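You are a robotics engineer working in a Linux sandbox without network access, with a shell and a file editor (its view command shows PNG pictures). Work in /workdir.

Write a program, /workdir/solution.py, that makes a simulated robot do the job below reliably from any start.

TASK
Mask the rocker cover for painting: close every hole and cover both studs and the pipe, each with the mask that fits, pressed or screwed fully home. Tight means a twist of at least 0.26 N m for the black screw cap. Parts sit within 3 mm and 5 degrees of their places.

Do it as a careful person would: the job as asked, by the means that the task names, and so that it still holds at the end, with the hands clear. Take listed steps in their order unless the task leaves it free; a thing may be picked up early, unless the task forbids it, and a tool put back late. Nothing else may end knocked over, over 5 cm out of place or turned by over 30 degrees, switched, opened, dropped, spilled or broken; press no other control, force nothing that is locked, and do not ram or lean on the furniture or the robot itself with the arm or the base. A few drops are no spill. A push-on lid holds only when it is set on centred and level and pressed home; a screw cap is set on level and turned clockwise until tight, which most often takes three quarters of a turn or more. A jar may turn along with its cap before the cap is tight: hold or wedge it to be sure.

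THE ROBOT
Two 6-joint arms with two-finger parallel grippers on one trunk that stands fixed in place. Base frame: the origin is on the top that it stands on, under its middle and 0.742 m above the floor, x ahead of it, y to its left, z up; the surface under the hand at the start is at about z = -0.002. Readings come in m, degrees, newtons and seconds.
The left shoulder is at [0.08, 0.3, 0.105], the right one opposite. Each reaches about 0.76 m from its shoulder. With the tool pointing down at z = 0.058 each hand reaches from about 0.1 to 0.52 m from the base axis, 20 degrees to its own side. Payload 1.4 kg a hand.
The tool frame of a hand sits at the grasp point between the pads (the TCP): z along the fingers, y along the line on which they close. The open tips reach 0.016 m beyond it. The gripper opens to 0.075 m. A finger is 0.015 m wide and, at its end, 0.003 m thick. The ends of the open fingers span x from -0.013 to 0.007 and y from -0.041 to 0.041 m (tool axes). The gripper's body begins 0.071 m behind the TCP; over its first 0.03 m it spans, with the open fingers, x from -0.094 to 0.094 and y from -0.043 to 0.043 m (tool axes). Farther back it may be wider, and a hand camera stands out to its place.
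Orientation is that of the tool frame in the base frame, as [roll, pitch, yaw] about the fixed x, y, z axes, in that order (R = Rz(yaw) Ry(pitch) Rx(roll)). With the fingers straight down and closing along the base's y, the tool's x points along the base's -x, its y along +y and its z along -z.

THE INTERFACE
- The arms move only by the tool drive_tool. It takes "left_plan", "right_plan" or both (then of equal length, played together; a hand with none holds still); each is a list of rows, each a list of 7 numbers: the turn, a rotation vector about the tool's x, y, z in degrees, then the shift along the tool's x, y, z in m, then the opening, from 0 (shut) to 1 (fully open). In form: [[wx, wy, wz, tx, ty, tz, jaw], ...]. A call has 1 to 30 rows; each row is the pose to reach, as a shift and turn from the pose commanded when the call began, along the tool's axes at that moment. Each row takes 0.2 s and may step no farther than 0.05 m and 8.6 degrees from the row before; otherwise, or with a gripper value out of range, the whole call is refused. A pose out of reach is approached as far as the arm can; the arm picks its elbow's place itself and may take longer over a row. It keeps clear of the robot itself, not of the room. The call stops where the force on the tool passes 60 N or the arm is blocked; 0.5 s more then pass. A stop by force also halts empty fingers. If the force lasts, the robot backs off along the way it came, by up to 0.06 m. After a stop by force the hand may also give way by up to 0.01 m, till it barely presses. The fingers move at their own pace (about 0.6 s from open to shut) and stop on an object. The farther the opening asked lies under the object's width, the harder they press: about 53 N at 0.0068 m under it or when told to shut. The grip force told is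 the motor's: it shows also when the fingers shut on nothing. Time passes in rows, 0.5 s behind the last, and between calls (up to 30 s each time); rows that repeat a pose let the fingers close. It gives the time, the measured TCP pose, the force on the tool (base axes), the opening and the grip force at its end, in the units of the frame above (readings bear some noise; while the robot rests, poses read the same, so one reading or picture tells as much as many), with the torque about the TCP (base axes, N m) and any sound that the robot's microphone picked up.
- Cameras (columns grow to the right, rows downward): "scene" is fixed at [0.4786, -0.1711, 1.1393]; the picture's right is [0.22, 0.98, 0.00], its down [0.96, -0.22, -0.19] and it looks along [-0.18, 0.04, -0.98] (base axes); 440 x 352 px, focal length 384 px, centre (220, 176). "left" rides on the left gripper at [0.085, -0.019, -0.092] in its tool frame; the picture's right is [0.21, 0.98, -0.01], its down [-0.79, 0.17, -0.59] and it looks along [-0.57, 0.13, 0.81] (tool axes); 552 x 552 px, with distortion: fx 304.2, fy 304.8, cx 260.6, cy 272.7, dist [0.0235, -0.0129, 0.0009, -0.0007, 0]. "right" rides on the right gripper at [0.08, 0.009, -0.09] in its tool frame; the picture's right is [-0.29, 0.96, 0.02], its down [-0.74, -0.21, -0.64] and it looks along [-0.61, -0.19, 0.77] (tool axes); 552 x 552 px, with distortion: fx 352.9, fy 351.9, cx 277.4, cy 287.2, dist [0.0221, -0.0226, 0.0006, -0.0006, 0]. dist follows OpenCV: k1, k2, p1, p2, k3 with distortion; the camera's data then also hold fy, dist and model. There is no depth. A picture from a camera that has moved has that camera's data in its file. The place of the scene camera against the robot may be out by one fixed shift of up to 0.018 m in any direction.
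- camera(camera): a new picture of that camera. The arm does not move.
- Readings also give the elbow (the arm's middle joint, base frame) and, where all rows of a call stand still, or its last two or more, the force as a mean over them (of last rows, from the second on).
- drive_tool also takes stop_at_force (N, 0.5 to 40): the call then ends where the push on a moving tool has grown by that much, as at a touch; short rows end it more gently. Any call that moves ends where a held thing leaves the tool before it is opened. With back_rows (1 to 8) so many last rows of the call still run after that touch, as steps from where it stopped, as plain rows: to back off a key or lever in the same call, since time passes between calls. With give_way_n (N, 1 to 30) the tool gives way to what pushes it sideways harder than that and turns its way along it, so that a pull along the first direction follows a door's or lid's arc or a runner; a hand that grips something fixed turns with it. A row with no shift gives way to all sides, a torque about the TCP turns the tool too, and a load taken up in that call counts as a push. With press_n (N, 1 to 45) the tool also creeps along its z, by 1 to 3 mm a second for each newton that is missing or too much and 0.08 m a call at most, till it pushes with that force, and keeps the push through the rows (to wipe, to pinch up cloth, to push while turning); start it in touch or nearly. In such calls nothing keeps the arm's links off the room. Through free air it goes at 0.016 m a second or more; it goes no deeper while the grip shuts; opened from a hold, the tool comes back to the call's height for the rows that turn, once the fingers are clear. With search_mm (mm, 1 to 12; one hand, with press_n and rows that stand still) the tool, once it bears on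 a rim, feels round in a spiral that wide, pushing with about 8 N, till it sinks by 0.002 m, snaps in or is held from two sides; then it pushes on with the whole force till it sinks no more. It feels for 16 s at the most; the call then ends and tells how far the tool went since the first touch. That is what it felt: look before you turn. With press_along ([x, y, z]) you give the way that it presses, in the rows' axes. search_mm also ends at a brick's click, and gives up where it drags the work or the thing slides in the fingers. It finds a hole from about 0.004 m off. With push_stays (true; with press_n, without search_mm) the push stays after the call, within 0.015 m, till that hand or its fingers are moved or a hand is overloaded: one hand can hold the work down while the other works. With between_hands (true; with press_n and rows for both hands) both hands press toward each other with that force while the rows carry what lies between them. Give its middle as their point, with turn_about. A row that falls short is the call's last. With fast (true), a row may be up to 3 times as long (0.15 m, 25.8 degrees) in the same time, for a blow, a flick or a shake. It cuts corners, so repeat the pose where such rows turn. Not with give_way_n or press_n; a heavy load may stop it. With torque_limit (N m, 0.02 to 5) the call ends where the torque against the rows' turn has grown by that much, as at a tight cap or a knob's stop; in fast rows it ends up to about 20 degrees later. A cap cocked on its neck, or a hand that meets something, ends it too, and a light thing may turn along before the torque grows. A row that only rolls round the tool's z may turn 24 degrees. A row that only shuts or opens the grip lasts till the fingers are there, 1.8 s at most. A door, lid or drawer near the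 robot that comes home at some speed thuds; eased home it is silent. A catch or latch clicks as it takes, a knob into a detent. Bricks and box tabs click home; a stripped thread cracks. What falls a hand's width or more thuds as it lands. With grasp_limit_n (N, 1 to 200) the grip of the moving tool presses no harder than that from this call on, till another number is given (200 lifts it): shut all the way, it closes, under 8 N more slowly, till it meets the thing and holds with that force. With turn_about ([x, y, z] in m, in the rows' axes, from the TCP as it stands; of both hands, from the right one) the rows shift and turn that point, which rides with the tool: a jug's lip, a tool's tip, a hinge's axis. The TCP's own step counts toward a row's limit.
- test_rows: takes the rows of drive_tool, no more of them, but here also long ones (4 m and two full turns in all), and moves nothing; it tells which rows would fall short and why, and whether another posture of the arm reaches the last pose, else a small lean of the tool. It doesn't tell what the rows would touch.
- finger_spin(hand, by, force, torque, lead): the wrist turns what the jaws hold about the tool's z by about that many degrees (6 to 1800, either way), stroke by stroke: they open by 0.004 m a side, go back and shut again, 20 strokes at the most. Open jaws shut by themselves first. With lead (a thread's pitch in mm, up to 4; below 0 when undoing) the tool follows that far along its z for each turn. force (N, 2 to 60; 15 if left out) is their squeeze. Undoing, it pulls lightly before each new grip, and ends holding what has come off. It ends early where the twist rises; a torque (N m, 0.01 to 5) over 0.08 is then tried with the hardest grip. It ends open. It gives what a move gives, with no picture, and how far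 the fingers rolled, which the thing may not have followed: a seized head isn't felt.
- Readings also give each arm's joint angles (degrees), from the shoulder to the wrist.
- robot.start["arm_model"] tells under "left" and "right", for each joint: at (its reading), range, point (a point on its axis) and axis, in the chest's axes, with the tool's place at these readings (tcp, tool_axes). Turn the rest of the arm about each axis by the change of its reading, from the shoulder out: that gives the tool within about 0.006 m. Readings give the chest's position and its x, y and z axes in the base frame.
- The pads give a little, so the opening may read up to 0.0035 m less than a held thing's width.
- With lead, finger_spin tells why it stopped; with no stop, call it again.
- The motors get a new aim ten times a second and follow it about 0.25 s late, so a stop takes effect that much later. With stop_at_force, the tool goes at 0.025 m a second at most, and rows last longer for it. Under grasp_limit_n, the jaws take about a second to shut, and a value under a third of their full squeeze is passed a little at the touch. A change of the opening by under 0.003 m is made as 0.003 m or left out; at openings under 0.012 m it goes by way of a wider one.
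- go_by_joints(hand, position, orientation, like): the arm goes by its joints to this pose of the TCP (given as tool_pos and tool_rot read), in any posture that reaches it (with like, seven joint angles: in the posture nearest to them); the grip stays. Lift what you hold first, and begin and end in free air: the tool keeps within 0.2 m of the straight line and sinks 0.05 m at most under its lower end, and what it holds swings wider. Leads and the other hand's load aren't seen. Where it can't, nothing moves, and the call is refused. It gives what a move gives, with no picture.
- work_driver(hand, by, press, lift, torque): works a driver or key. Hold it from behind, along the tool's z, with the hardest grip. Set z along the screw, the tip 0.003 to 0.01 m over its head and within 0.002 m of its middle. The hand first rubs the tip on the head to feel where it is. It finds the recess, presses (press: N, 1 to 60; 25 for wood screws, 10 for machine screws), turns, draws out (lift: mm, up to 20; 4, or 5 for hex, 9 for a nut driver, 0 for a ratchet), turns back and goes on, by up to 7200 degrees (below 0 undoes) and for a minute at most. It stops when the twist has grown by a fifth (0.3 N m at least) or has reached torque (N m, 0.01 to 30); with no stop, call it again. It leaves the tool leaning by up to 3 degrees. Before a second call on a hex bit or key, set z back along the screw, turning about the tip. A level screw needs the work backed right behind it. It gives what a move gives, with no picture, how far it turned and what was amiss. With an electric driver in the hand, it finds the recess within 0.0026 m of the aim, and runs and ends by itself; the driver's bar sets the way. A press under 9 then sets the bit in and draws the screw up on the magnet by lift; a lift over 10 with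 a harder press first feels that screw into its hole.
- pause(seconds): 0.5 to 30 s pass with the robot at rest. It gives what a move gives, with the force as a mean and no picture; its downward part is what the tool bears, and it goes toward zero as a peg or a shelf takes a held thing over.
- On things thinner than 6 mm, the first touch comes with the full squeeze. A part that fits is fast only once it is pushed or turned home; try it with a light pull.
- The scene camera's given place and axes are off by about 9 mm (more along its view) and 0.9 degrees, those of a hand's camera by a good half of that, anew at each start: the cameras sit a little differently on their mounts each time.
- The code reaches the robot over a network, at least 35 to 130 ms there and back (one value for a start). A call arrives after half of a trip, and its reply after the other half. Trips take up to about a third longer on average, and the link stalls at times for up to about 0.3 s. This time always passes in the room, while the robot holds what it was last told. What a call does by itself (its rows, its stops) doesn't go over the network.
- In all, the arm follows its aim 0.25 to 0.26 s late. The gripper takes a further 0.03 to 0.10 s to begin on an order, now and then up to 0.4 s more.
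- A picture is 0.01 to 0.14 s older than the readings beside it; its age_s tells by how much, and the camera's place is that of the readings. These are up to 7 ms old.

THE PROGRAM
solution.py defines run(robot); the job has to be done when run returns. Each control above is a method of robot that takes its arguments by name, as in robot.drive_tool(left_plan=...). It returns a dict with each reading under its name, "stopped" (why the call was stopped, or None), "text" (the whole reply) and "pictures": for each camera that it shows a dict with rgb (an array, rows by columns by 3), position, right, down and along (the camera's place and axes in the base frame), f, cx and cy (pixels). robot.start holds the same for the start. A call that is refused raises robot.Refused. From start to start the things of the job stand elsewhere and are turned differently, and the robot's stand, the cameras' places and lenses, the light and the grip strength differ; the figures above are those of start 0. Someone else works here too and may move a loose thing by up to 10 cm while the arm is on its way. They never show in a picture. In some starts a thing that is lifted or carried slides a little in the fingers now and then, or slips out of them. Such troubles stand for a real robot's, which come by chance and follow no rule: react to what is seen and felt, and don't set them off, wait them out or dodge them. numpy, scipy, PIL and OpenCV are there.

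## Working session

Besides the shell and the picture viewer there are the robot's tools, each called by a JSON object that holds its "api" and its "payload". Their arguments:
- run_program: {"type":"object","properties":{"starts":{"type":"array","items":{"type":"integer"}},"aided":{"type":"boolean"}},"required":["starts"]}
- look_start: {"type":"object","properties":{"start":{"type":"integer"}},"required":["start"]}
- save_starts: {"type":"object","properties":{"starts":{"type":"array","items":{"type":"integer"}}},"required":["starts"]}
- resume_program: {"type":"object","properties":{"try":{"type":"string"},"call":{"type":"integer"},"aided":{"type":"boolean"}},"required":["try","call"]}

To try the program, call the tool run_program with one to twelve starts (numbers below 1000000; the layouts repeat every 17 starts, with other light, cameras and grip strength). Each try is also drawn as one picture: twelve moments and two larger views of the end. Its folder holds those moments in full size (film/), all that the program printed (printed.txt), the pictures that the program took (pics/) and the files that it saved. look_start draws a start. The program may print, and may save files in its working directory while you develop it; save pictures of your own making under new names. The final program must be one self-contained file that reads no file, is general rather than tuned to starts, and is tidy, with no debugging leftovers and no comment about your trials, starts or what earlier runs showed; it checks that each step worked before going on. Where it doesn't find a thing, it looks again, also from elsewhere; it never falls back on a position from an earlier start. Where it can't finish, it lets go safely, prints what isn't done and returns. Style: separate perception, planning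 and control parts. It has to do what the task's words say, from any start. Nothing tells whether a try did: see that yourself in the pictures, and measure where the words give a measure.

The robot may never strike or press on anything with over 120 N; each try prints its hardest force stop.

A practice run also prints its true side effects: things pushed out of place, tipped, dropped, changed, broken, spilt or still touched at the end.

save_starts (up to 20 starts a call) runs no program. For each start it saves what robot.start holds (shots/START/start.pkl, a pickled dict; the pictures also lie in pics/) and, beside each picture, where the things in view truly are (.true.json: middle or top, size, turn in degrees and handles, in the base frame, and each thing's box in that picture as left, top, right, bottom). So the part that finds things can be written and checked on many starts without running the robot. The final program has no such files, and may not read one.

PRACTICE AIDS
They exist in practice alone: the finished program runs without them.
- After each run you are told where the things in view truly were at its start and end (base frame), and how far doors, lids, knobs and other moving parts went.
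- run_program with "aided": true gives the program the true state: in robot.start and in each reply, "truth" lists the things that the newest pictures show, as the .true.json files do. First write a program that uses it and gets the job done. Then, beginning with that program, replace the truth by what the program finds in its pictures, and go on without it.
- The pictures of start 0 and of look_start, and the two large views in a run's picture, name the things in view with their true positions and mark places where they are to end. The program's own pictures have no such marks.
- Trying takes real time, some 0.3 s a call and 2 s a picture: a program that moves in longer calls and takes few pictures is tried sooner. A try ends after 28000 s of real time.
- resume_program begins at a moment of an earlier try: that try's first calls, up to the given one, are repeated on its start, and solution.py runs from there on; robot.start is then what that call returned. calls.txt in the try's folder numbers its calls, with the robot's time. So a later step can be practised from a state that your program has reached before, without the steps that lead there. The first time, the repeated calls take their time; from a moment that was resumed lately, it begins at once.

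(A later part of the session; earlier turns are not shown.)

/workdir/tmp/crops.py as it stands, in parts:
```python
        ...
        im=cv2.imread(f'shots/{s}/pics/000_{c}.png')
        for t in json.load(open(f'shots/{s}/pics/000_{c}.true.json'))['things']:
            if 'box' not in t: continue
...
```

View /workdir/runs/002_start2/pics/000_scene.png

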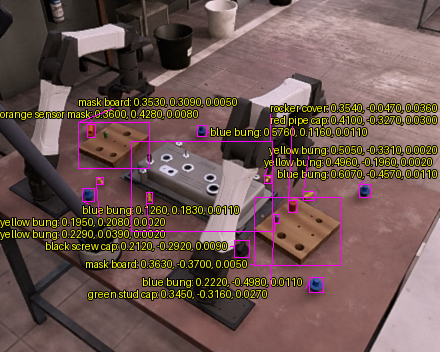

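View /workdir/shots/8/pics/000_right.png

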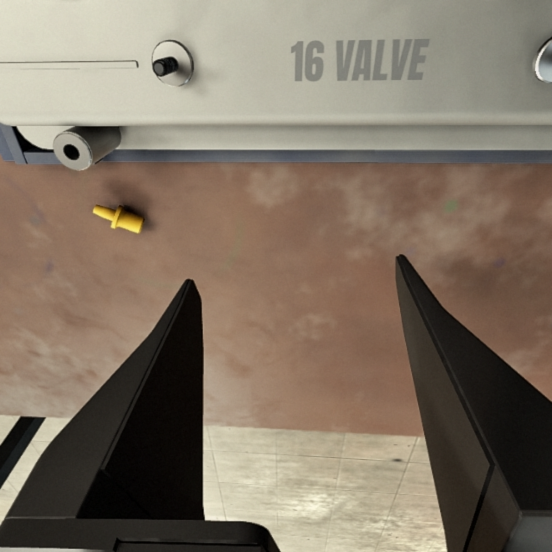

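```bash
cd /workdir; pip list 2>/dev/null | head -40; free -g; df -h . | tail -1; which gcc g++ cc; python3 --version; python3 -c "
import pickle,numpy as np
np.set_printoptions(precision=5,suppress=True)
rows=[]
for s in range(20):
    d=pickle.load(open(f'shots/{s}/start.pkl','rb'))
    for c in ('left','right'):
        m=d['arm_model'][c]; P=np.array(m['point']);A=np.array(m['axis']);q=np.radians(m['at']);T=np.array(m['tool_axes']);tcp=np.array(m['tcp'])
        u=P[3]-P[1]; f=P[4]-P[3]
        rad=np.cross(A[1],[0,0,1])
        # wrist centre
        t=np.linalg.lstsq(np.c_[A[5],-A[6]],P[6]-P[5],rcond=None)[0]; W=P[5]+t[0]*A[5]; W2=P[6]+t[1]*A[6]
        p=q[1]+q[3]+q[4]; e=rad*np.sin(p)+np.array([0,0,1])*np.cos(p)
        rows.append([(P[1]-P[0])@rad,np.linalg.norm(u),np.degrees(np.arctan2(u@rad,u[2])-q[1]),np.linalg.norm(f),np.degrees(np.arctan2(f@rad,f[2])-q[1]-q[3]),(W-P[4])@e,(W-P[4])@np.cross(A[1],e),(W-P[0])@A[1],np.linalg.norm(W-W2),*(T@(tcp-W)),*(np.array(d[c+'_tool_pos'])-tcp-d['chest position'])])
        if s<2: print(m['range'],A[0],A[5],A[6],P[0])
rows=np.array(rows);print(rows.mean(0));print(rows.std(0))
"
```

```text
               total        used        free      shared  buff/cache   available
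Mem:               3           0           3           0           0           3
Swap:              0           0           0
/dev/vda        252G  1.4G   80G   2% /
Python 3.13.15
[[-148.0, 173.0], [-88.0, 118.0], [0.0, 0.0], [2.0, 175.0], [-88.0, 88.0], [2.0, 178.0], [-118.0, 118.0]] [ 0.  0. -1.] [ 0.9999 -0.011  -0.0049] [0.005  0.0094 0.9999] [ 0.06    0.3    -0.0409]
[[-148.0, 173.0], [-88.0, 118.0], [0.0, 0.0], [2.0, 175.0], [-88.0, 88.0], [2.0, 178.0], [-118.0, 118.0]] [0. 0. 1.] [-0.813   0.5822  0.0097] [-0.012  -0.0002 -0.9999] [ 0.06   -0.3    -0.0409]
[[-148.0, 173.0], [-88.0, 118.0], [0.0, 0.0], [2.0, 175.0], [-88.0, 88.0], [2.0, 178.0], [-118.0, 118.0]] [ 0.  0. -1.] [ 0.9999 -0.0108 -0.0031] [0.0032 0.0096 1.    ] [ 0.06    0.3    -0.0409]
[[-148.0, 173.0], [-88.0, 118.0], [0.0, 0.0], [2.0, 175.0], [-88.0, 88.0], [2.0, 178.0], [-118.0, 118.0]] [0. 0. 1.] [-0.5186  0.8548  0.0188] [-0.0157  0.0125 -0.9998] [ 0.06   -0.3    -0.0409]
[  0.02      0.26404  -0.00238   0.25223 -13.76017   0.074    -0.00001
  -0.        0.00003   0.044    -0.        0.16631  -0.00002  -0.00004
  -0.00002]
[0.00001 0.00003 0.00669 0.00004 0.01043 0.00004 0.00003 0.00003 0.00002
 0.00004 0.00004 0.00004 0.00015 0.00014 0.00015]which: no gcc in (/usr/local/sbin:/usr/local/bin:/usr/sbin:/usr/bin:/sbin:/bin)
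which: no g++ in (/usr/local/sbin:/usr/local/bin:/usr/sbin:/usr/bin:/sbin:/bin)
which: no cc in (/usr/local/sbin:/usr/local/bin:/usr/sbin:/usr/bin:/sbin:/bin)
```

```bash
cd /workdir; mkdir -p dev; cat > dev/kin.py <<'E'
import numpy as np
from scipy.spatial.transform import Rotation as Rot

SIDE = {"left": -1.0, "right": 1.0}
BASE = {"left": np.array([0.06, 0.3, 0.105]), "right": np.array([0.06, -0.3, 0.105])}
L_OFF, L_UP, L_FORE, A_FORE, L_WRIST = 0.02, 0.264, 0.25224, np.radians(-13.76), 0.074
TCP_OFF = np.array([0.044, 0.0, 0.1663])
def rx(a): c,s=np.cos(a),np.sin(a); return np.array([[1,0,0],[0,c,-s],[0,s,c]])
def ry(a): c,s=np.cos(a),np.sin(a); return np.array([[c,0,s],[0,1,0],[-s,0,c]])
def rz(a): c,s=np.cos(a),np.sin(a); return np.array([[c,-s,0],[s,c,0],[0,0,1]])
def joints(hand, J):
    s=SIDE[hand]; return np.radians([s*J[0],J[1],J[3],J[4],s*(J[5]-90),s*J[6]])
def fk(hand,q):
    Z=rz(q[0]); p=q[1]+q[2]+q[3]; f=q[1]+q[2]+A_FORE
    W=BASE[hand]+Z@np.array([L_OFF+L_UP*np.sin(q[1])+L_FORE*np.sin(f)+L_WRIST*np.sin(p),0,L_UP*np.cos(q[1])+L_FORE*np.cos(f)+L_WRIST*np.cos(p)])
    R=Z@ry(p)@rx(q[4])@rz(q[5])
    return W+R@TCP_OFF,R
def limits(hand):
    lo=np.radians([-148 if hand=='right' else -173,-88,2,-88,-88,-118]);hi=np.radians([173 if hand=='right' else 148,118,175,88,88,118])
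    return lo,hi
def ik(hand,p,R):
    W=p-R@TCP_OFF-BASE[hand]; q1=np.arctan2(W[1],W[0]); M=rz(-q1)@R
    z=M[:,2]; pit=np.arctan2(z[0],z[2])%(2*np.pi); q5=-np.arcsin(np.clip(z[1],-1,1))
    N=rx(-q5)@ry(-pit)@M; q6=np.arctan2(N[1,0],N[0,0])
    r=np.hypot(W[0],W[1])-L_OFF-L_WRIST*np.sin(pit); h=W[2]-L_WRIST*np.cos(pit)
    c=(r*r+h*h-L_UP**2-L_FORE**2)/(2*L_UP*L_FORE)
    if abs(c)>1: return None
    b=np.arccos(c); q2=np.arctan2(r,h)-np.arctan2(L_FORE*np.sin(b),L_UP+L_FORE*np.cos(b)); q3=b-A_FORE
    return np.array([q1,q2,q3,pit-q2-q3,q5,q6])
def margin(hand,q):
    if q is None: return -1
    lo,hi=limits(hand); return min((q-lo).min(),(hi-q).min())
def down(yaw=0,lean=0,roll=0):
    return rz(np.radians(yaw))@ry(np.radians(180-lean))@rz(np.radians(roll))
def pose(r,hand):
    return np.array(r[hand+'_tool_pos']),Rot.from_euler('xyz',r[hand+'_tool_rot'],degrees=True).as_matrix()
E
cat > dev/probe.py <<'E'
import pickle, time, numpy as np
from kin import *
np.set_printoptions(precision=4,suppress=True,linewidth=200)
class Log:
    def __init__(s,robot):
        s.robot=robot; s.log=[('start',{},robot.start)]; s.last=robot.start; s.Refused=robot.Refused; s.start=robot.start; s.tag=None
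    def __getattr__(s,n):
        f=getattr(s.robot,n)
        def g(**k):
            r=f(**k); r['tag']=s.tag; s.log.append((n,k,r))
            if 'left_tool_pos' in r: s.last=r
            return r
        return g
    def save(s):
        pickle.dump(s.log,open('log.pkl','wb'))
class Arm:
    def __init__(s,L,hand):
        s.L=L;s.h=hand;s.p,s.R=pose(L.last,hand);s.jaw=1.0
    def meas(s): return pose(s.L.last,s.h)
    def go(s,p,R):
        r=s.L.go_by_joints(hand=s.h,position=[float(a) for a in p],orientation=[float(a) for a in Rot.from_matrix(R).as_euler('xyz',degrees=True)])
        s.p,s.R=np.array(p,float),R; return r
    def rows(s,poses,**k):
        rows=[[*map(float,np.degrees(Rot.from_matrix(s.R.T@R).as_rotvec())),*map(float,s.R.T@(p-s.p)),float(s.jaw)] for p,R in poses]
        r=s.L.drive_tool(**{s.h+'_plan':rows},**k); s.p,s.R=poses[-1]; return r
    def line(s,p=None,R=None,jaw=None,step=0.04,astep=8,hold=0,**k):
        p=s.p if p is None else np.array(p,float); R=s.R if R is None else R
        if jaw is not None: s.jaw=jaw
        w=Rot.from_matrix(s.R.T@R).as_rotvec(); n=int(max(1,np.ceil(np.linalg.norm(p-s.p)/step),np.ceil(np.degrees(np.linalg.norm(w))/astep)))
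        P=[(s.p+(p-s.p)*i/n,s.R@Rot.from_rotvec(w*i/n).as_matrix()) for i in range(1,n+1)]; P+=[P[-1]]*hold
        while P:
            r=s.rows(P[:30],**k); P=P[30:]
            if r['stopped']: print('STOPPED',r['stopped']); break
        return r
    def err(s):
        p,R=s.meas(); return (p-s.p)*1000,np.degrees(Rot.from_matrix(R@s.R.T).as_rotvec())
E
cat > solution.py <<'E'
import sys,os,time
sys.path.insert(0,'/workdir/dev')
from probe import *
def run(robot):
    print(os.getcwd(),os.cpu_count(),[a for a in dir(robot) if a[0]!='_'])
    L=Log(robot); A=Arm(L,'right'); B=Arm(L,'left')
    try:
        t=time.time(); r=A.go([0.33,-0.25,0.25],down(10)); print(time.time()-t,r['text'],r.keys(),A.err())
        t=time.time(); r=L.camera(camera='right'); print(time.time()-t,r['text'],r.keys())
        t=time.time(); r=A.line([0.30,-0.22,0.2],down(10,-10)); print(time.time()-t,r['text'],r['pictures'].keys(),A.err())
        print(r['truth'][:3])
        t=time.time(); r=L.test_rows(right_plan=[[0,0,0,0.2,-0.05,0.15,1],[0,0,0,-0.5,0,0.0,1]]); print(time.time()-t,r)
        for p in ([0.30,-0.3,0.13],[0.3,-0.2,0.13],[0.29,-0.1,0.13],[0.27,-0.03,0.13],[0.38,-0.07,0.13],[0.42,-0.26,0.13]):
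            r=A.line(p,down(20)); print(A.err(),r['right_contact_force'],r['t'])
            if not r['pictures']: L.camera(camera='right')
        r=B.go([0.35,0.25,0.3],down(0,90)); L.camera(camera='scene')
    finally: L.save()
E
```

```text
(no output)
```

{"api": "run_program", "payload": {"starts": [0], "aided": true}}

```text
start 0: the program crashed; ended at 0 s after 1 calls; force stops 0; side effects: none; picture: runs/003_start0/film.png
truly, at the start (base frame, m): blue bung middle [0.585, -0.381, 0.017], turned -116.0 degrees; blue bung middle [0.201, -0.465, 0.017], turned 77.0 degrees; blue bung middle [0.374, 0.296, 0.017], turned -54.0 degrees; blue bung middle [0.464, 0.235, 0.017], turned -74.0 degrees; yellow bung middle [0.441, -0.514, 0.025], turned 136.0 degrees; yellow bung middle [0.5, -0.144, 0.008], turned 76.0 degrees; yellow bung middle [0.499, -0.275, 0.007], turned 26.0 degrees; yellow bung middle [0.251, 0.058, 0.011], turned 103.0 degrees; green stud cap middle [0.371, -0.442, 0.034], turned 142.0 degrees; green stud cap middle [0.276, 0.223, 0.034], turned -140.0 degrees; red pipe cap middle [0.337, 0.207, 0.037], turned -1.0 degrees; black screw cap middle [0.407, -0.634, 0.015], turned -171.0 degrees; orange sensor mask middle [0.244, 0.305, 0.014], turned 166.0 degrees; mask board middle [0.384, -0.516, 0.01], turned 111.0 degrees; mask board middle [0.302, 0.173, 0.01], turned 88.0 degrees; rocker cover middle [0.346, -0.165, 0.044], turned 100.0 degrees
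truly, at the end (base frame, m): blue bung middle [0.585, -0.381, 0.017], turned -116.0 degrees; blue bung middle [0.201, -0.465, 0.017], turned 77.0 degrees; blue bung middle [0.374, 0.296, 0.017], turned -54.0 degrees; blue bung middle [0.464, 0.235, 0.017], turned -74.0 degrees; yellow bung middle [0.441, -0.514, 0.025], turned 136.0 degrees; yellow bung middle [0.5, -0.144, 0.008], turned 76.0 degrees; yellow bung middle [0.499, -0.275, 0.007], turned 26.0 degrees; yellow bung middle [0.251, 0.058, 0.011], turned 103.0 degrees; green stud cap middle [0.371, -0.442, 0.034], turned 142.0 degrees; green stud cap middle [0.276, 0.223, 0.034], turned -140.0 degrees; red pipe cap middle [0.337, 0.207, 0.037], turned -1.0 degrees; black screw cap middle [0.407, -0.634, 0.015], turned -171.0 degrees; orange sensor mask middle [0.244, 0.305, 0.014], turned 166.0 degrees; mask board middle [0.384, -0.516, 0.01], turned 111.0 degrees; mask board middle [0.302, 0.173, 0.01], turned 88.0 degrees; rocker cover middle [0.346, -0.165, 0.044], turned 100.0 degrees
/workdir/runs/003_start0 2 ['Refused', 'start']
Traceback (most recent call last):
  File "solution.py", line 8, in run
    t=time.time(); r=A.go([0.33,-0.25,0.25],down(10)); print(time.time()-t,r['text'],r.keys(),A.err())
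                     ~~~~^^^^^^^^^^^^^^^^^^^^^^^^^^^^
  File "/workdir/dev/probe.py", line 21, in go
    r=s.L.go_by_joints(hand=s.h,position=[float(a) for a in p],orientation=[float(a) for a in Rot.from_matrix(R).as_euler('xyz',degrees=True)])
  File "/workdir/dev/probe.py", line 10, in g
    r=f(**k); r['tag']=s.tag; s.log.append((n,k,r))
Refused: it found no way there; nothing moved
```

```bash
cd /workdir/dev; python3 -c "
from kin import *
np.set_printoptions(precision=1,suppress=True)
print(np.degrees(ik('right',np.array([0.33,-0.25,0.25]),down(10))))
for roll in (0,90):
 for lean in (-40,-20,-10,0,10,20,30,45):
  s=''
  for z in (0.0,0.04,0.08,0.11,0.14,0.18,0.25):
    ok=[r for r in np.arange(0.02,0.8,0.005) if margin('right',ik('right',np.array([0.06+r,-0.3,z]),down(0,lean,roll)))>0.01]
    s+=f' z{z}:'+(f'{ok[0]:.2f}-{ok[-1]:.2f}' if ok else '   ---   ')
  print(roll,lean,s)
"
```

```text
[ 10.4  19.   52.2 108.8   0.    0.4]
0 -40  z0.0:0.02-0.25 z0.04:0.02-0.21 z0.08:0.02-0.13 z0.11:   ---    z0.14:   ---    z0.18:   ---    z0.25:   ---   
0 -20  z0.0:0.02-0.37 z0.04:0.02-0.33 z0.08:0.02-0.28 z0.11:0.08-0.22 z0.14:   ---    z0.18:   ---    z0.25:   ---   
0 -10  z0.0:0.02-0.42 z0.04:0.02-0.40 z0.08:0.02-0.36 z0.11:0.06-0.32 z0.14:0.14-0.24 z0.18:   ---    z0.25:   ---   
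0 0  z0.0:0.02-0.47 z0.04:0.02-0.46 z0.08:0.02-0.43 z0.11:0.05-0.40 z0.14:0.09-0.36 z0.18:   ---    z0.25:   ---   
0 10  z0.0:0.02-0.52 z0.04:0.02-0.50 z0.08:0.03-0.48 z0.11:0.05-0.46 z0.14:0.07-0.44 z0.18:0.13-0.39 z0.25:   ---   
0 20  z0.0:0.02-0.56 z0.04:0.02-0.55 z0.08:0.03-0.53 z0.11:0.04-0.51 z0.14:0.06-0.50 z0.18:0.09-0.46 z0.25:0.21-0.34
0 30  z0.0:0.07-0.60 z0.04:0.05-0.59 z0.08:0.05-0.58 z0.11:0.05-0.56 z0.14:0.05-0.55 z0.18:0.07-0.52 z0.25:0.14-0.45
0 45  z0.0:0.14-0.67 z0.04:0.12-0.66 z0.08:0.09-0.64 z0.11:0.09-0.63 z0.14:0.09-0.62 z0.18:0.09-0.60 z0.25:0.09-0.54
90 -40  z0.0:0.02-0.26 z0.04:0.02-0.19 z0.08:   ---    z0.11:   ---    z0.14:   ---    z0.18:   ---    z0.25:   ---   
90 -20  z0.0:0.02-0.40 z0.04:0.02-0.36 z0.08:0.07-0.30 z0.11:   ---    z0.14:   ---    z0.18:   ---    z0.25:   ---   
90 -10  z0.0:0.02-0.46 z0.04:0.02-0.43 z0.08:0.05-0.39 z0.11:0.11-0.35 z0.14:   ---    z0.18:   ---    z0.25:   ---   
90 0  z0.0:0.02-0.52 z0.04:0.02-0.50 z0.08:0.05-0.47 z0.11:0.08-0.44 z0.14:0.13-0.40 z0.18:   ---    z0.25:   ---   
90 10  z0.0:0.02-0.56 z0.04:0.02-0.55 z0.08:0.05-0.53 z0.11:0.08-0.51 z0.14:0.10-0.49 z0.18:0.15-0.44 z0.25:   ---   
90 20  z0.0:0.02-0.60 z0.04:0.02-0.59 z0.08:0.07-0.58 z0.11:0.08-0.56 z0.14:0.10-0.55 z0.18:0.12-0.52 z0.25:0.21-0.42
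90 30  z0.0:0.02-0.64 z0.04:0.02-0.63 z0.08:0.09-0.62 z0.11:0.10-0.61 z0.14:0.11-0.59 z0.18:0.12-0.57 z0.25:0.16-0.51
90 45  z0.0:0.05-0.70 z0.04:0.05-0.69 z0.08:0.12-0.68 z0.11:0.12-0.67 z0.14:0.13-0.66 z0.18:0.14-0.64 z0.25:0.15-0.60
```

View /workdir/runs/003_start0/film.png

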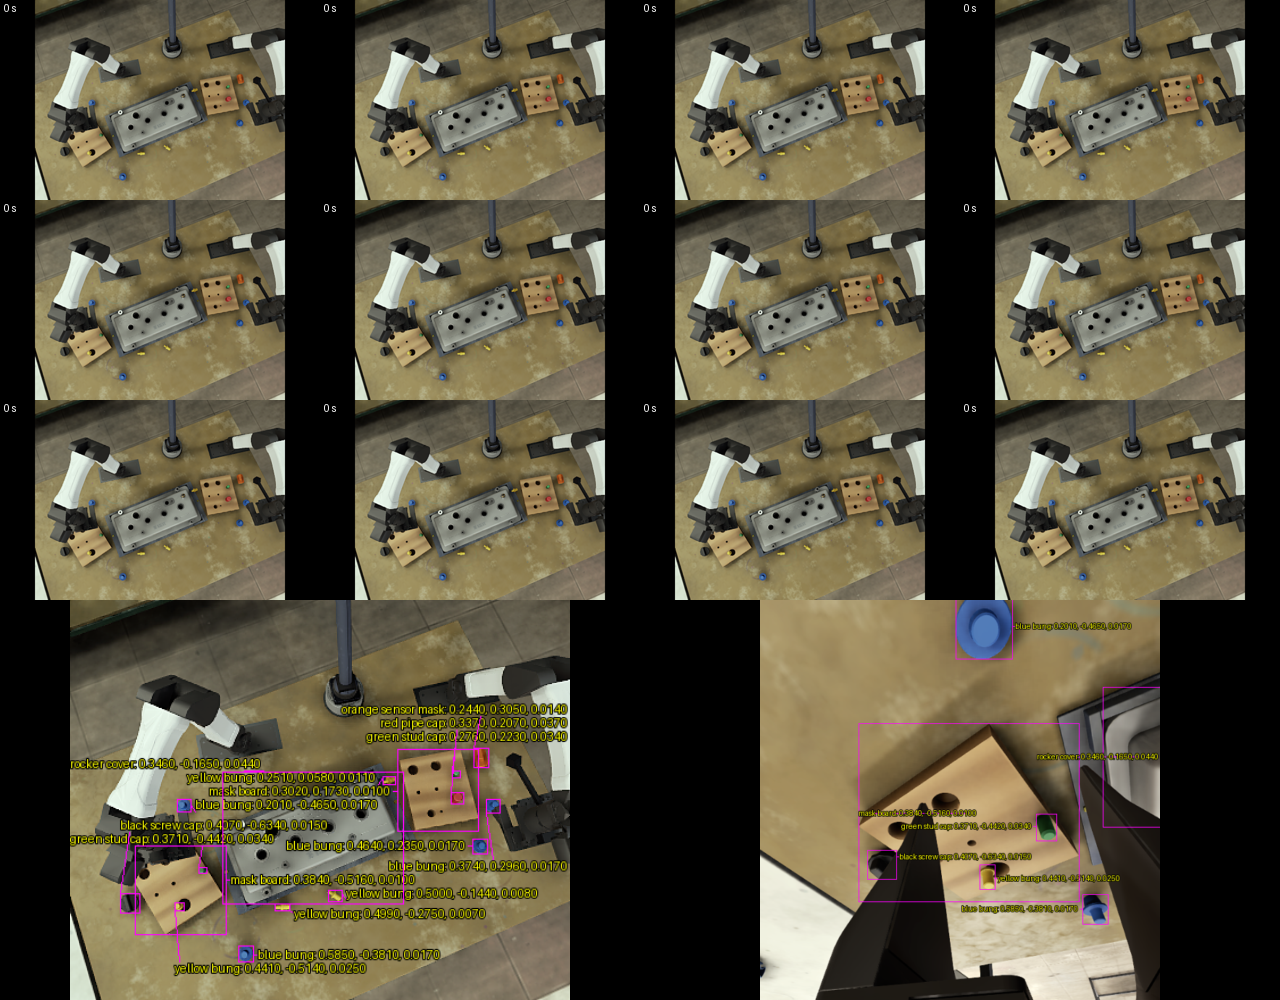

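```bash
cd /workdir; cat > solution.py <<'E'
import sys,os,time
sys.path.insert(0,'/workdir/dev')
from probe import *
def run(robot):
    L=Log(robot); A=Arm(L,'right'); B=Arm(L,'left')
    try:
        t=time.time(); r=A.go([0.30,-0.42,0.17],down(-25,10)); print(time.time()-t,r['text'],r.keys(),A.err())
        t=time.time(); r=L.camera(camera='right'); print(time.time()-t,r['text'],r.keys())
        t=time.time(); r=A.line([0.33,-0.22,0.19],down(15,10)); print(time.time()-t,r['text'],r['pictures'].keys(),A.err())
        print(r['truth'][:2])
        t=time.time(); r=L.test_rows(right_plan=[[0,0,0,0.2,-0.05,0.15,1],[0,0,0,-0.5,0,0.0,1]]); print(time.time()-t,r['text'])
        for p in ([0.32,-0.3,0.13],[0.35,-0.2,0.13],[0.33,-0.1,0.125],[0.3,-0.01,0.12],[0.42,-0.26,0.12]):
            t=time.time();r=A.line(p,down(20)); print(time.time()-t,A.err(),r['right_contact_force'],r['t'])
            if not r['pictures']: L.camera(camera='right')
        r=B.go([0.45,0.25,0.3],down(0,90)); L.camera(camera='scene')
    finally: L.save()
E
```

```text
(no output)
```

{"api": "run_program", "payload": {"starts": [0], "aided": true}}

```text
start 0: the program ran to its end; ended at 11 s after 16 calls; force stops 0; side effects: none; picture: runs/004_start0/film.png
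truly, at the start (base frame, m): blue bung middle [0.585, -0.381, 0.017], turned -116.0 degrees; blue bung middle [0.201, -0.465, 0.017], turned 77.0 degrees; blue bung middle [0.374, 0.296, 0.017], turned -54.0 degrees; blue bung middle [0.464, 0.235, 0.017], turned -74.0 degrees; yellow bung middle [0.441, -0.514, 0.025], turned 136.0 degrees; yellow bung middle [0.5, -0.144, 0.008], turned 76.0 degrees; yellow bung middle [0.499, -0.275, 0.007], turned 26.0 degrees; yellow bung middle [0.251, 0.058, 0.011], turned 103.0 degrees; green stud cap middle [0.371, -0.442, 0.034], turned 142.0 degrees; green stud cap middle [0.276, 0.223, 0.034], turned -140.0 degrees; red pipe cap middle [0.337, 0.207, 0.037], turned -1.0 degrees; black screw cap middle [0.407, -0.634, 0.015], turned -171.0 degrees; orange sensor mask middle [0.244, 0.305, 0.014], turned 166.0 degrees; mask board middle [0.384, -0.516, 0.01], turned 111.0 degrees; mask board middle [0.302, 0.173, 0.01], turned 88.0 degrees; rocker cover middle [0.346, -0.165, 0.044], turned 100.0 degrees
truly, at the end (base frame, m): blue bung middle [0.585, -0.381, 0.017], turned -116.0 degrees; blue bung middle [0.201, -0.465, 0.017], turned 77.0 degrees; blue bung middle [0.374, 0.296, 0.017], turned -54.0 degrees; blue bung middle [0.464, 0.235, 0.017], turned -74.0 degrees; yellow bung middle [0.441, -0.514, 0.025], turned 136.0 degrees; yellow bung middle [0.5, -0.144, 0.008], turned 76.0 degrees; yellow bung middle [0.499, -0.275, 0.007], turned 26.0 degrees; yellow bung middle [0.251, 0.058, 0.011], turned 103.0 degrees; green stud cap middle [0.371, -0.442, 0.034], turned 142.0 degrees; green stud cap middle [0.276, 0.223, 0.034], turned -140.0 degrees; red pipe cap middle [0.337, 0.207, 0.037], turned -1.0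 degrees; black screw cap middle [0.407, -0.634, 0.015], turned -171.0 degrees; orange sensor mask middle [0.244, 0.305, 0.014], turned 166.0 degrees; rocker cover middle [0.346, -0.165, 0.044], turned 100.0 degrees; mask board middle [0.384, -0.516, 0.01], turned 111.0 degrees; mask board middle [0.302, 0.173, 0.01], turned 88.0 degrees
er_force', 'left_joint angles', 'left_elbow', 'right_tool_pos', 'right_tool_rot', 'right_contact_force', 'right_wrist_torque', 'right_opening', 'right_gripper_force', 'right_joint angles', 'right_elbow', 'chest position', 'chest axes', 'truth', 'pictures', 'tag']) (array([-2.9, -5.5, -4.8]), array([-0.8224,  1.1019,  4.4986]))
0.8190083503723145 taken dict_keys(['stopped', 'text', 'taken', 'truth', 'pictures', 'tag'])
1.0624074935913086 t: 2.9
left_tool_pos: [0.397, 0.2939, 0.1178]
left_tool_rot: [-179.4, -0.3, -179.8]
left_contact_force: [-1.1, -1.3, -0.3]
left_wrist_torque: [0.0, -0.01, 0.02]
left_opening: 0.075
left_gripper_force: 0.0
left_joint angles: [0.7, 24.7, 0.0, 76.2, 79.4, 89.4, 0.9]
left_elbow: [0.1902, 0.2981, 0.3449]
right_tool_pos: [0.3288, -0.2198, 0.1862]
right_tool_rot: [179.4, 10.5, -164.8]
right_contact_force: [-1.5, -0.4, -1.3]
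right_wrist_torque: [-0.01, -0.03, 0.03]
right_opening: 0.075
right_gripper_force: 0.1
right_joint angles: [16.2, 3.3, 0.0, 86.3, 79.9, 89.6, 1.1]
right_elbow: [0.094, -0.2899, 0.369]
right joints allow a turn about the tool's z of: [120.0, -120.0]
chest position: [0.0, -0.0001, 0.1051]
chest axes: [[1.0, 0.0, 0.0], [0.0, 1.0, 0.0], [0.0, 0.0, 1.0]] dict_keys([]) (array([-1.2,  0.2, -3.8]), array([ 0.7003, -0.3289,  0.3068]))
[{'name': 'blue bung', 'centre': [0.585, -0.381, 0.017], 'size': [0.034, 0.034, 0.038], 'yaw': -116.0, 'tilt': 0, 'foot_top_z': [-0.002, 0.036]}, {'name': 'blue bung', 'centre': [0.201, -0.465, 0.017], 'size': [0.034, 0.034, 0.038], 'yaw': 77.0, 'tilt': 0, 'foot_top_z': [-0.002, 0.036]}]
0.16130304336547852 right hand would fall short: row 1, 2 (row 1: the arm would meet the robot's body; short by 0.088 m and 0.0 degrees; no clear posture reaches the last pose from here)
0.7683632373809814 (array([-1.7,  3.6,  6.5]), array([ 0.1382, -0.6935, -1.2006])) [0.2, 0.5, 1.5] 4.2
0.6724731922149658 (array([ 0.4, -2.6, -0.3]), array([ 0.5436, -0.8629,  1.8017])) [-2.2, -0.4, -1.0] 5.4
0.6956138610839844 (array([-2. , -3.4, -0.6]), array([ 0.7746, -0.3465,  1.8031])) [-3.1, -0.8, -1.1] 6.7
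0.7083826065063477 (array([-1. , -2.6,  2.4]), array([ 1.1254, -0.4283,  1.6062])) [-2.1, -1.9, -1.8] 7.9
1.1602697372436523 (array([-2.2,  1.9,  2.3]), array([ 0.0745, -1.1378, -2.0028])) [-3.6, -0.7, -1.9] 9.9
```

```bash
cd /workdir; ls runs/004_start0 runs/004_start0/pics runs/004_start0/film; cat runs/004_start0/calls.txt | cut -c1-150; cat > dev/mont.py <<'E'
import sys,cv2,numpy as np
def montage(ims,cols,out,size=None):
    if size: ims=[cv2.resize(i,(size,int(size*i.shape[0]/i.shape[1])),interpolation=cv2.INTER_AREA if size<i.shape[1] else cv2.INTER_CUBIC) for i in ims]
    H=max(i.shape[0] for i in ims);W=max(i.shape[1] for i in ims);rows=-(-len(ims)//cols)
    o=np.zeros((H*rows,W*cols,3),np.uint8)
    for n,i in enumerate(ims): o[n//cols*H:n//cols*H+i.shape[0],n%cols*W:n%cols*W+i.shape[1]]=i
    cv2.imwrite(out,o)
if __name__=='__main__':
    montage([cv2.imread(f) for f in sys.argv[3:]],int(sys.argv[1]),'/workdir/tmp/a.png',int(sys.argv[2]))
E
python3 dev/mont.py 3 0 $(ls runs/004_start0/pics/*right.png | tail -6)
```

```text
runs/004_start0:
calls.txt
film
film.png
log.pkl
pics
printed.txt
solution.py

runs/004_start0/film:
00_0s.png
01_0s.png
02_5s.png
03_5s.png
04_5s.png
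05_11s.png
06_11s.png
07_11s.png
08_11s.png
09_11s.png
10_11s.png
11_11s.png

runs/004_start0/pics:
000_left.json
000_left.png
000_right.json
000_right.png
000_scene.json
000_scene.png
002_right.json
002_right.png
006_right.json
006_right.png
009_right.json
009_right.png
011_right.json
011_right.png
013_right.json
013_right.png
015_right.json
015_right.png
018_scene.json
018_scene.png
1 1.0 s go_by_joints
2 1.1 s camera
3 2.9 s drive_tool
4 2.9 s test_rows
5 4.2 s drive_tool
6 4.3 s camera
7 5.4 s drive_tool
8 5.5 s camera
9 6.7 s drive_tool
10 6.7 s camera
11 7.9 s drive_tool
12 8.0 s camera
13 9.9 s drive_tool
14 10.0 s camera
15 11.4 s go_by_joints
16 11.4 s camera
```

View /workdir/tmp/a.png

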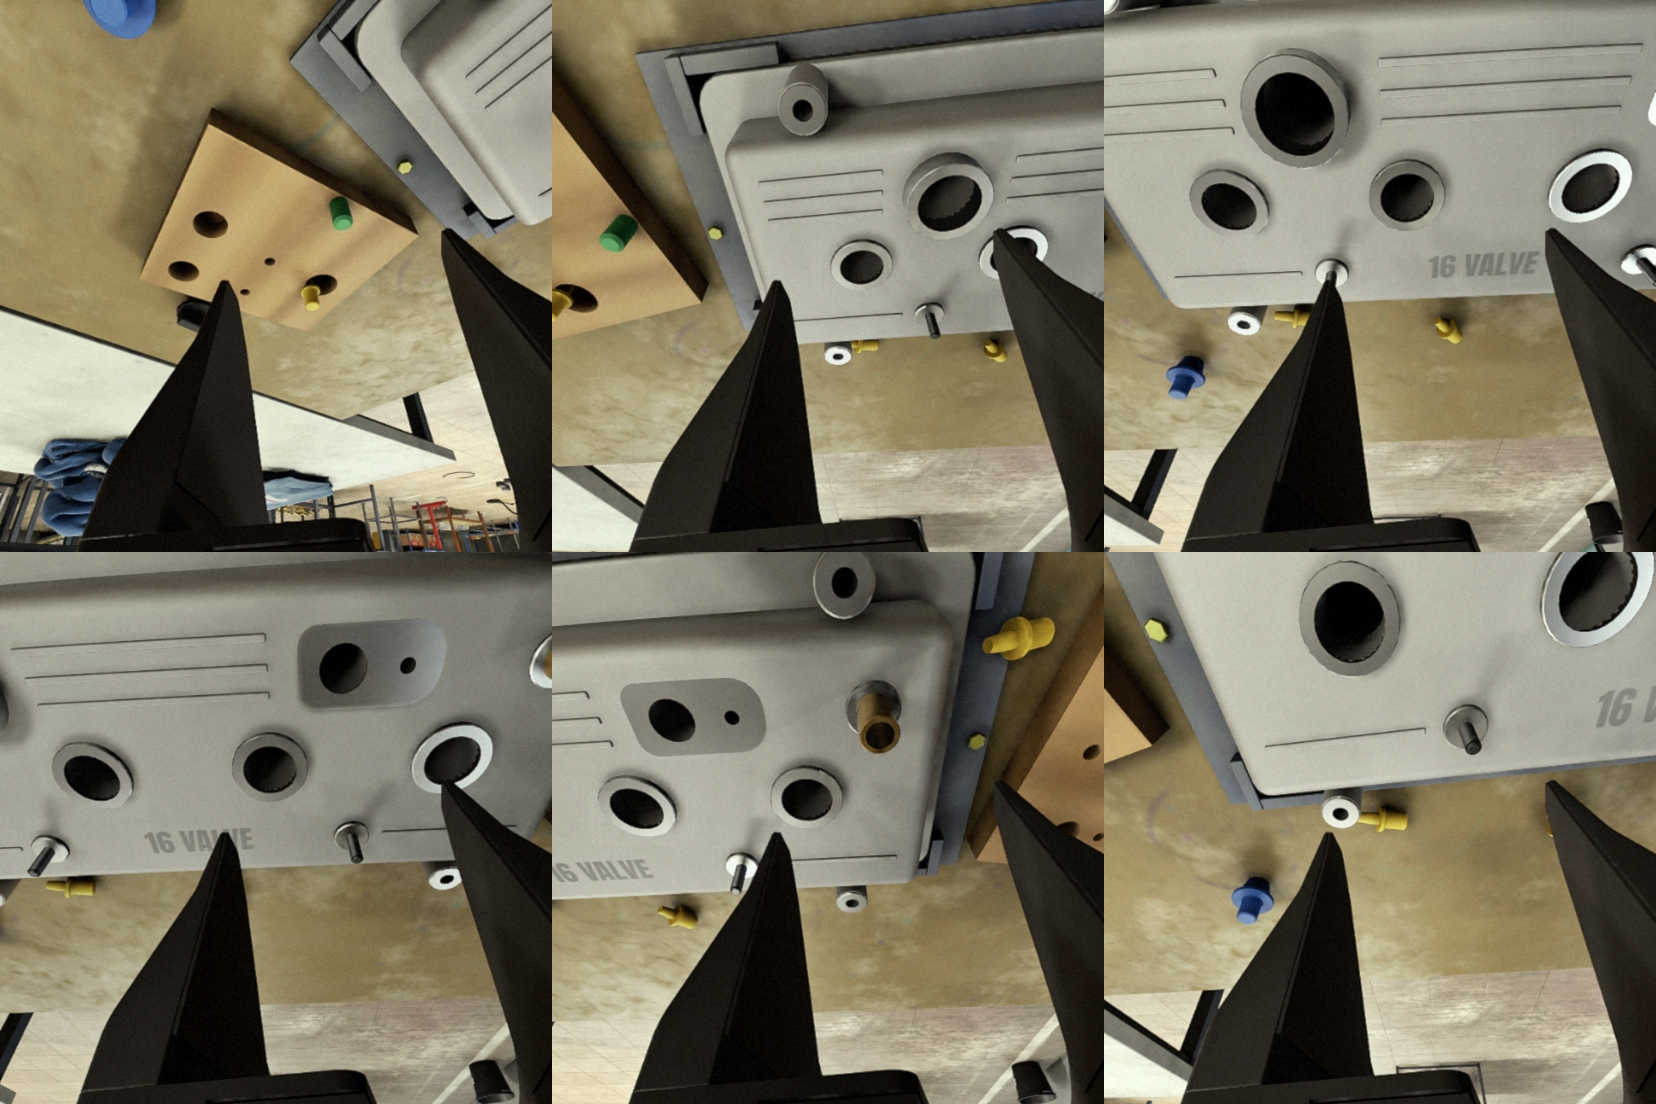

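```bash
cd /workdir; cat > tmp/rect.py <<'E'
import cv2,json,pickle,numpy as np,sys
sys.path.insert(0,'dev')
from kin import *; from mont import montage
ims=[]
for s in range(17):
    d=pickle.load(open(f'shots/{s}/start.pkl','rb'))['pictures']['scene']
    T=[t for c in('scene','left','right') for t in json.load(open(f'shots/{s}/pics/000_{c}.true.json'))['things'] if t['name']=='rocker cover']
    if not T: continue
    t=T[0]; k=t['size'][0]/0.4
    u,v=np.meshgrid(np.arange(440),np.arange(220)); P=np.stack([(u-220)*.001*k,-(v-110)*.001*k,0*u+0.02*k],-1)@rz(np.radians(t['yaw'])).T+t['centre']
    Q=P-d['position']; z=Q@d['along']
    im=cv2.remap(d['rgb'][...,::-1],(Q@d['right']/z*d['f']+d['cx']).astype('f'),(Q@d['down']/z*d['f']+d['cy']).astype('f'),cv2.INTER_CUBIC)
    cv2.putText(im,str(s),(3,15),0,0.5,(0,255,255)); ims.append(im)
montage(ims,3,'tmp/a.png')
E
python3 tmp/rect.py
```

```text
(no output)
```

View /workdir/tmp/a.png

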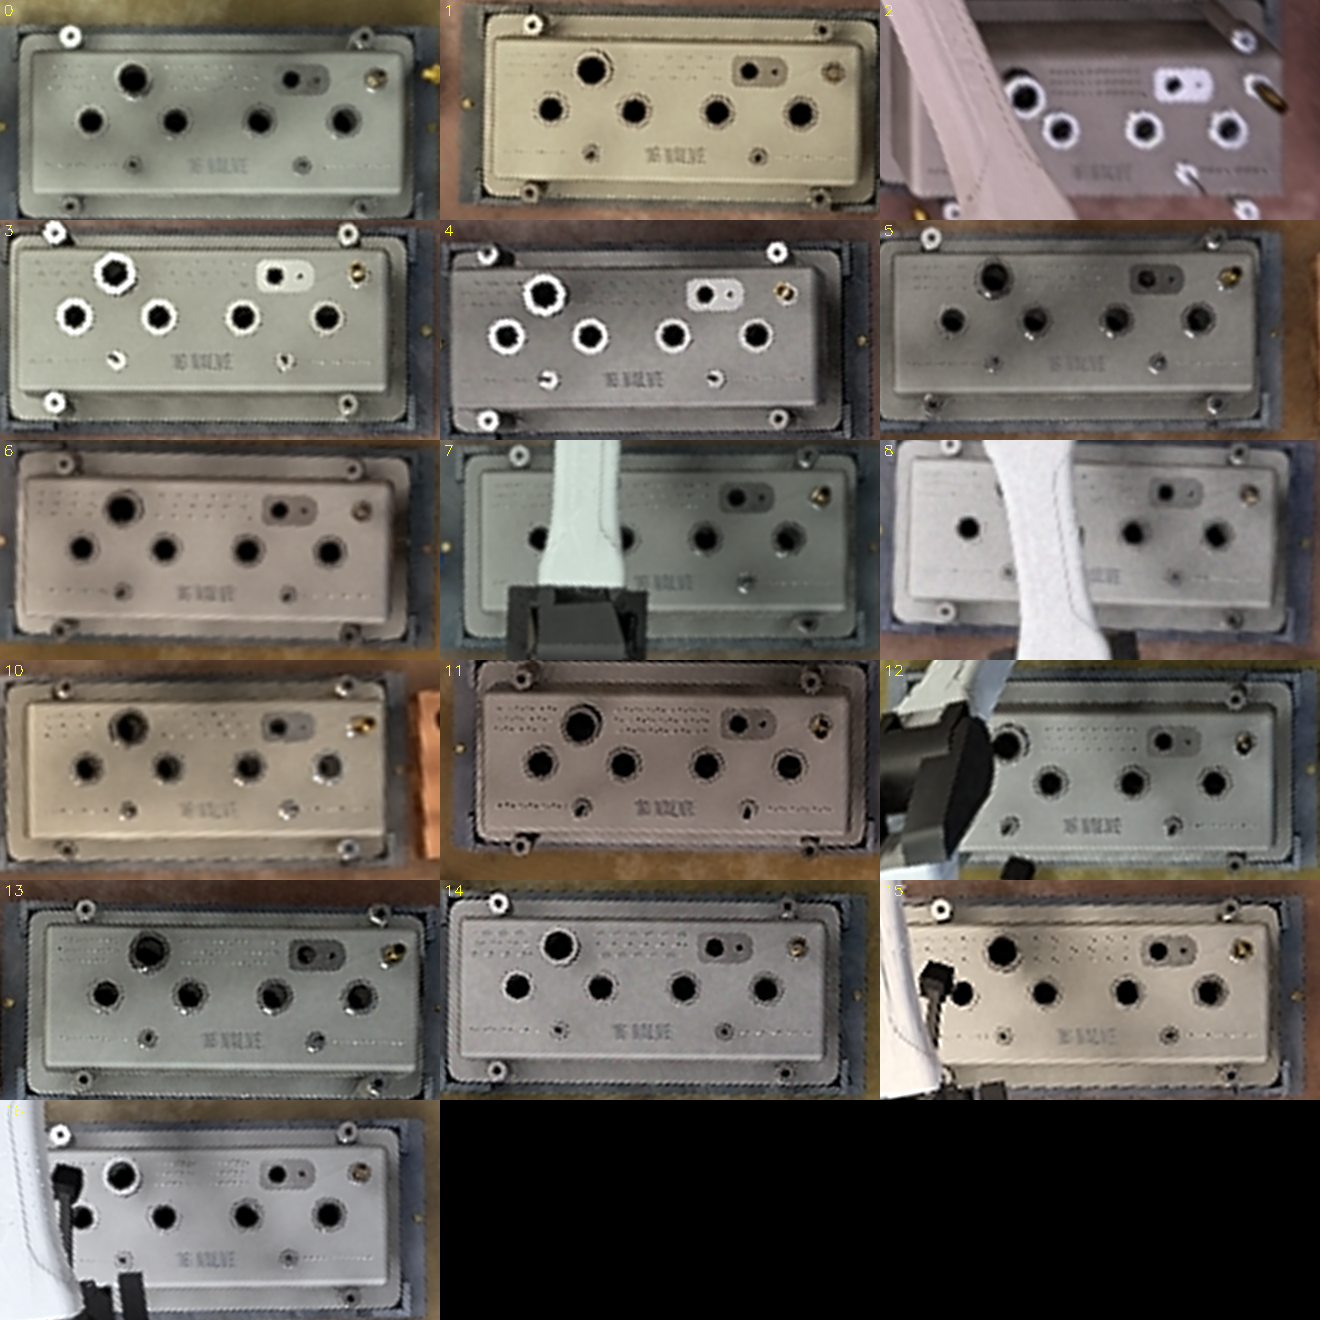

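```bash
cd /workdir; cat >> dev/probe.py <<'E'
BODY=np.array([[0,0.04,0.016],[0,-0.04,0.016]]+[[x,y,-0.071] for x in(-.094,.11) for y in(-.05,.05)])
def mount(r,h):
    p,R=pose(r,h); c=r['pictures'][h]
    C=np.c_[c['right'],c['down'],c['along']]; u,_,v=np.linalg.svd(C)
    return R.T@(c['position']-p),R.T@u@v
def lookat(h,mnt,c,t,prefer=None):
    z=np.array(t,float)-c; z/=np.linalg.norm(z); x=np.cross(z,[0.3,0.1,1]); x/=np.linalg.norm(x); C0=np.c_[x,np.cross(z,x),z]; out=[]
    for a in np.radians(np.arange(0,360,10)):
        R=C0@rz(a)@mnt[1].T; p=c-R@mnt[0]; q=ik(h,p,R)
        if margin(h,q)>0.05: out.append((margin(h,q),q))
    return [q for _,q in sorted(out,key=lambda a:-a[0])]
def lowest(h,q):
    p,R=fk(h,q); return (p+BODY@R.T)[:,2].min()
def jpath(h,q0,q1):
    n=int(np.ceil(max(np.abs(q1-q0).max()/np.radians(7),1)))
    while True:
        P=[fk(h,q0+(q1-q0)*i/n) for i in range(n+1)]
        if all(np.linalg.norm(a[0]-b[0])<0.048 and Rot.from_matrix(a[1].T@b[1]).magnitude()<np.radians(8.4) for a,b in zip(P,P[1:])): return P[1:]
        n+=1
def jmove(A,q1,hold=0):
    P=jpath(A.h,ik(A.h,A.p,A.R),q1); P+=[P[-1]]*hold
    while P:
        r=A.rows(P[:30]); P=P[30:]
        if r['stopped']: print('STOPPED',r['stopped']); break
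    return r
def pathlow(h,q0,q1): return min(lowest(h,q0+(q1-q0)*t) for t in np.linspace(0,1,15))
def park(h): return np.radians([-45*SIDE[h],-20,95,70,0,0])
E
cat > solution.py <<'E'
import sys,os,time
sys.path.insert(0,'/workdir/dev')
from probe import *
def run(robot):
    L=Log(robot); arms={h:Arm(L,h) for h in ('right','left')}; rng=np.random.default_rng(0)
    try:
        for h,A in arms.items(): A.go(*fk(h,park(h)))
        r=L.camera(camera='scene')
        T=[t for t in r['truth'] if t['name']=='rocker cover'][0]; Rc=rz(np.radians(T['yaw']))
        for h,A in arms.items():
            mnt=mount(robot.start,h); n=0
            while n<50:
                t=Rc@[rng.uniform(-.13,.13),rng.uniform(-.04,.04),0.02]+T['centre']
                d=np.array([*rng.uniform(-.9,.9,2),1]); c=t+d/np.linalg.norm(d)*rng.uniform(0.17,0.33)
                Q=lookat(h,mnt,c,t)
                if not Q: continue
                q=Q[rng.integers(len(Q))]
                if pathlow(h,ik(h,A.p,A.R),q)<0.115 or np.linalg.norm((fk(h,q)[0]-BASE[h])[:2])<0.2 or np.linalg.norm((c-BASE[h])[:2])<0.17: continue
                L.tag=('view',h,q); r=jmove(A,q); n+=1
                print(h,np.degrees(q).round(0),np.degrees(joints(h,r[h+'_joint angles'])-q).round(1))
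                L.camera(camera=h)
            L.tag=None; jmove(A,park(h))
    finally: L.save()
E
```

```text
(no output)
```

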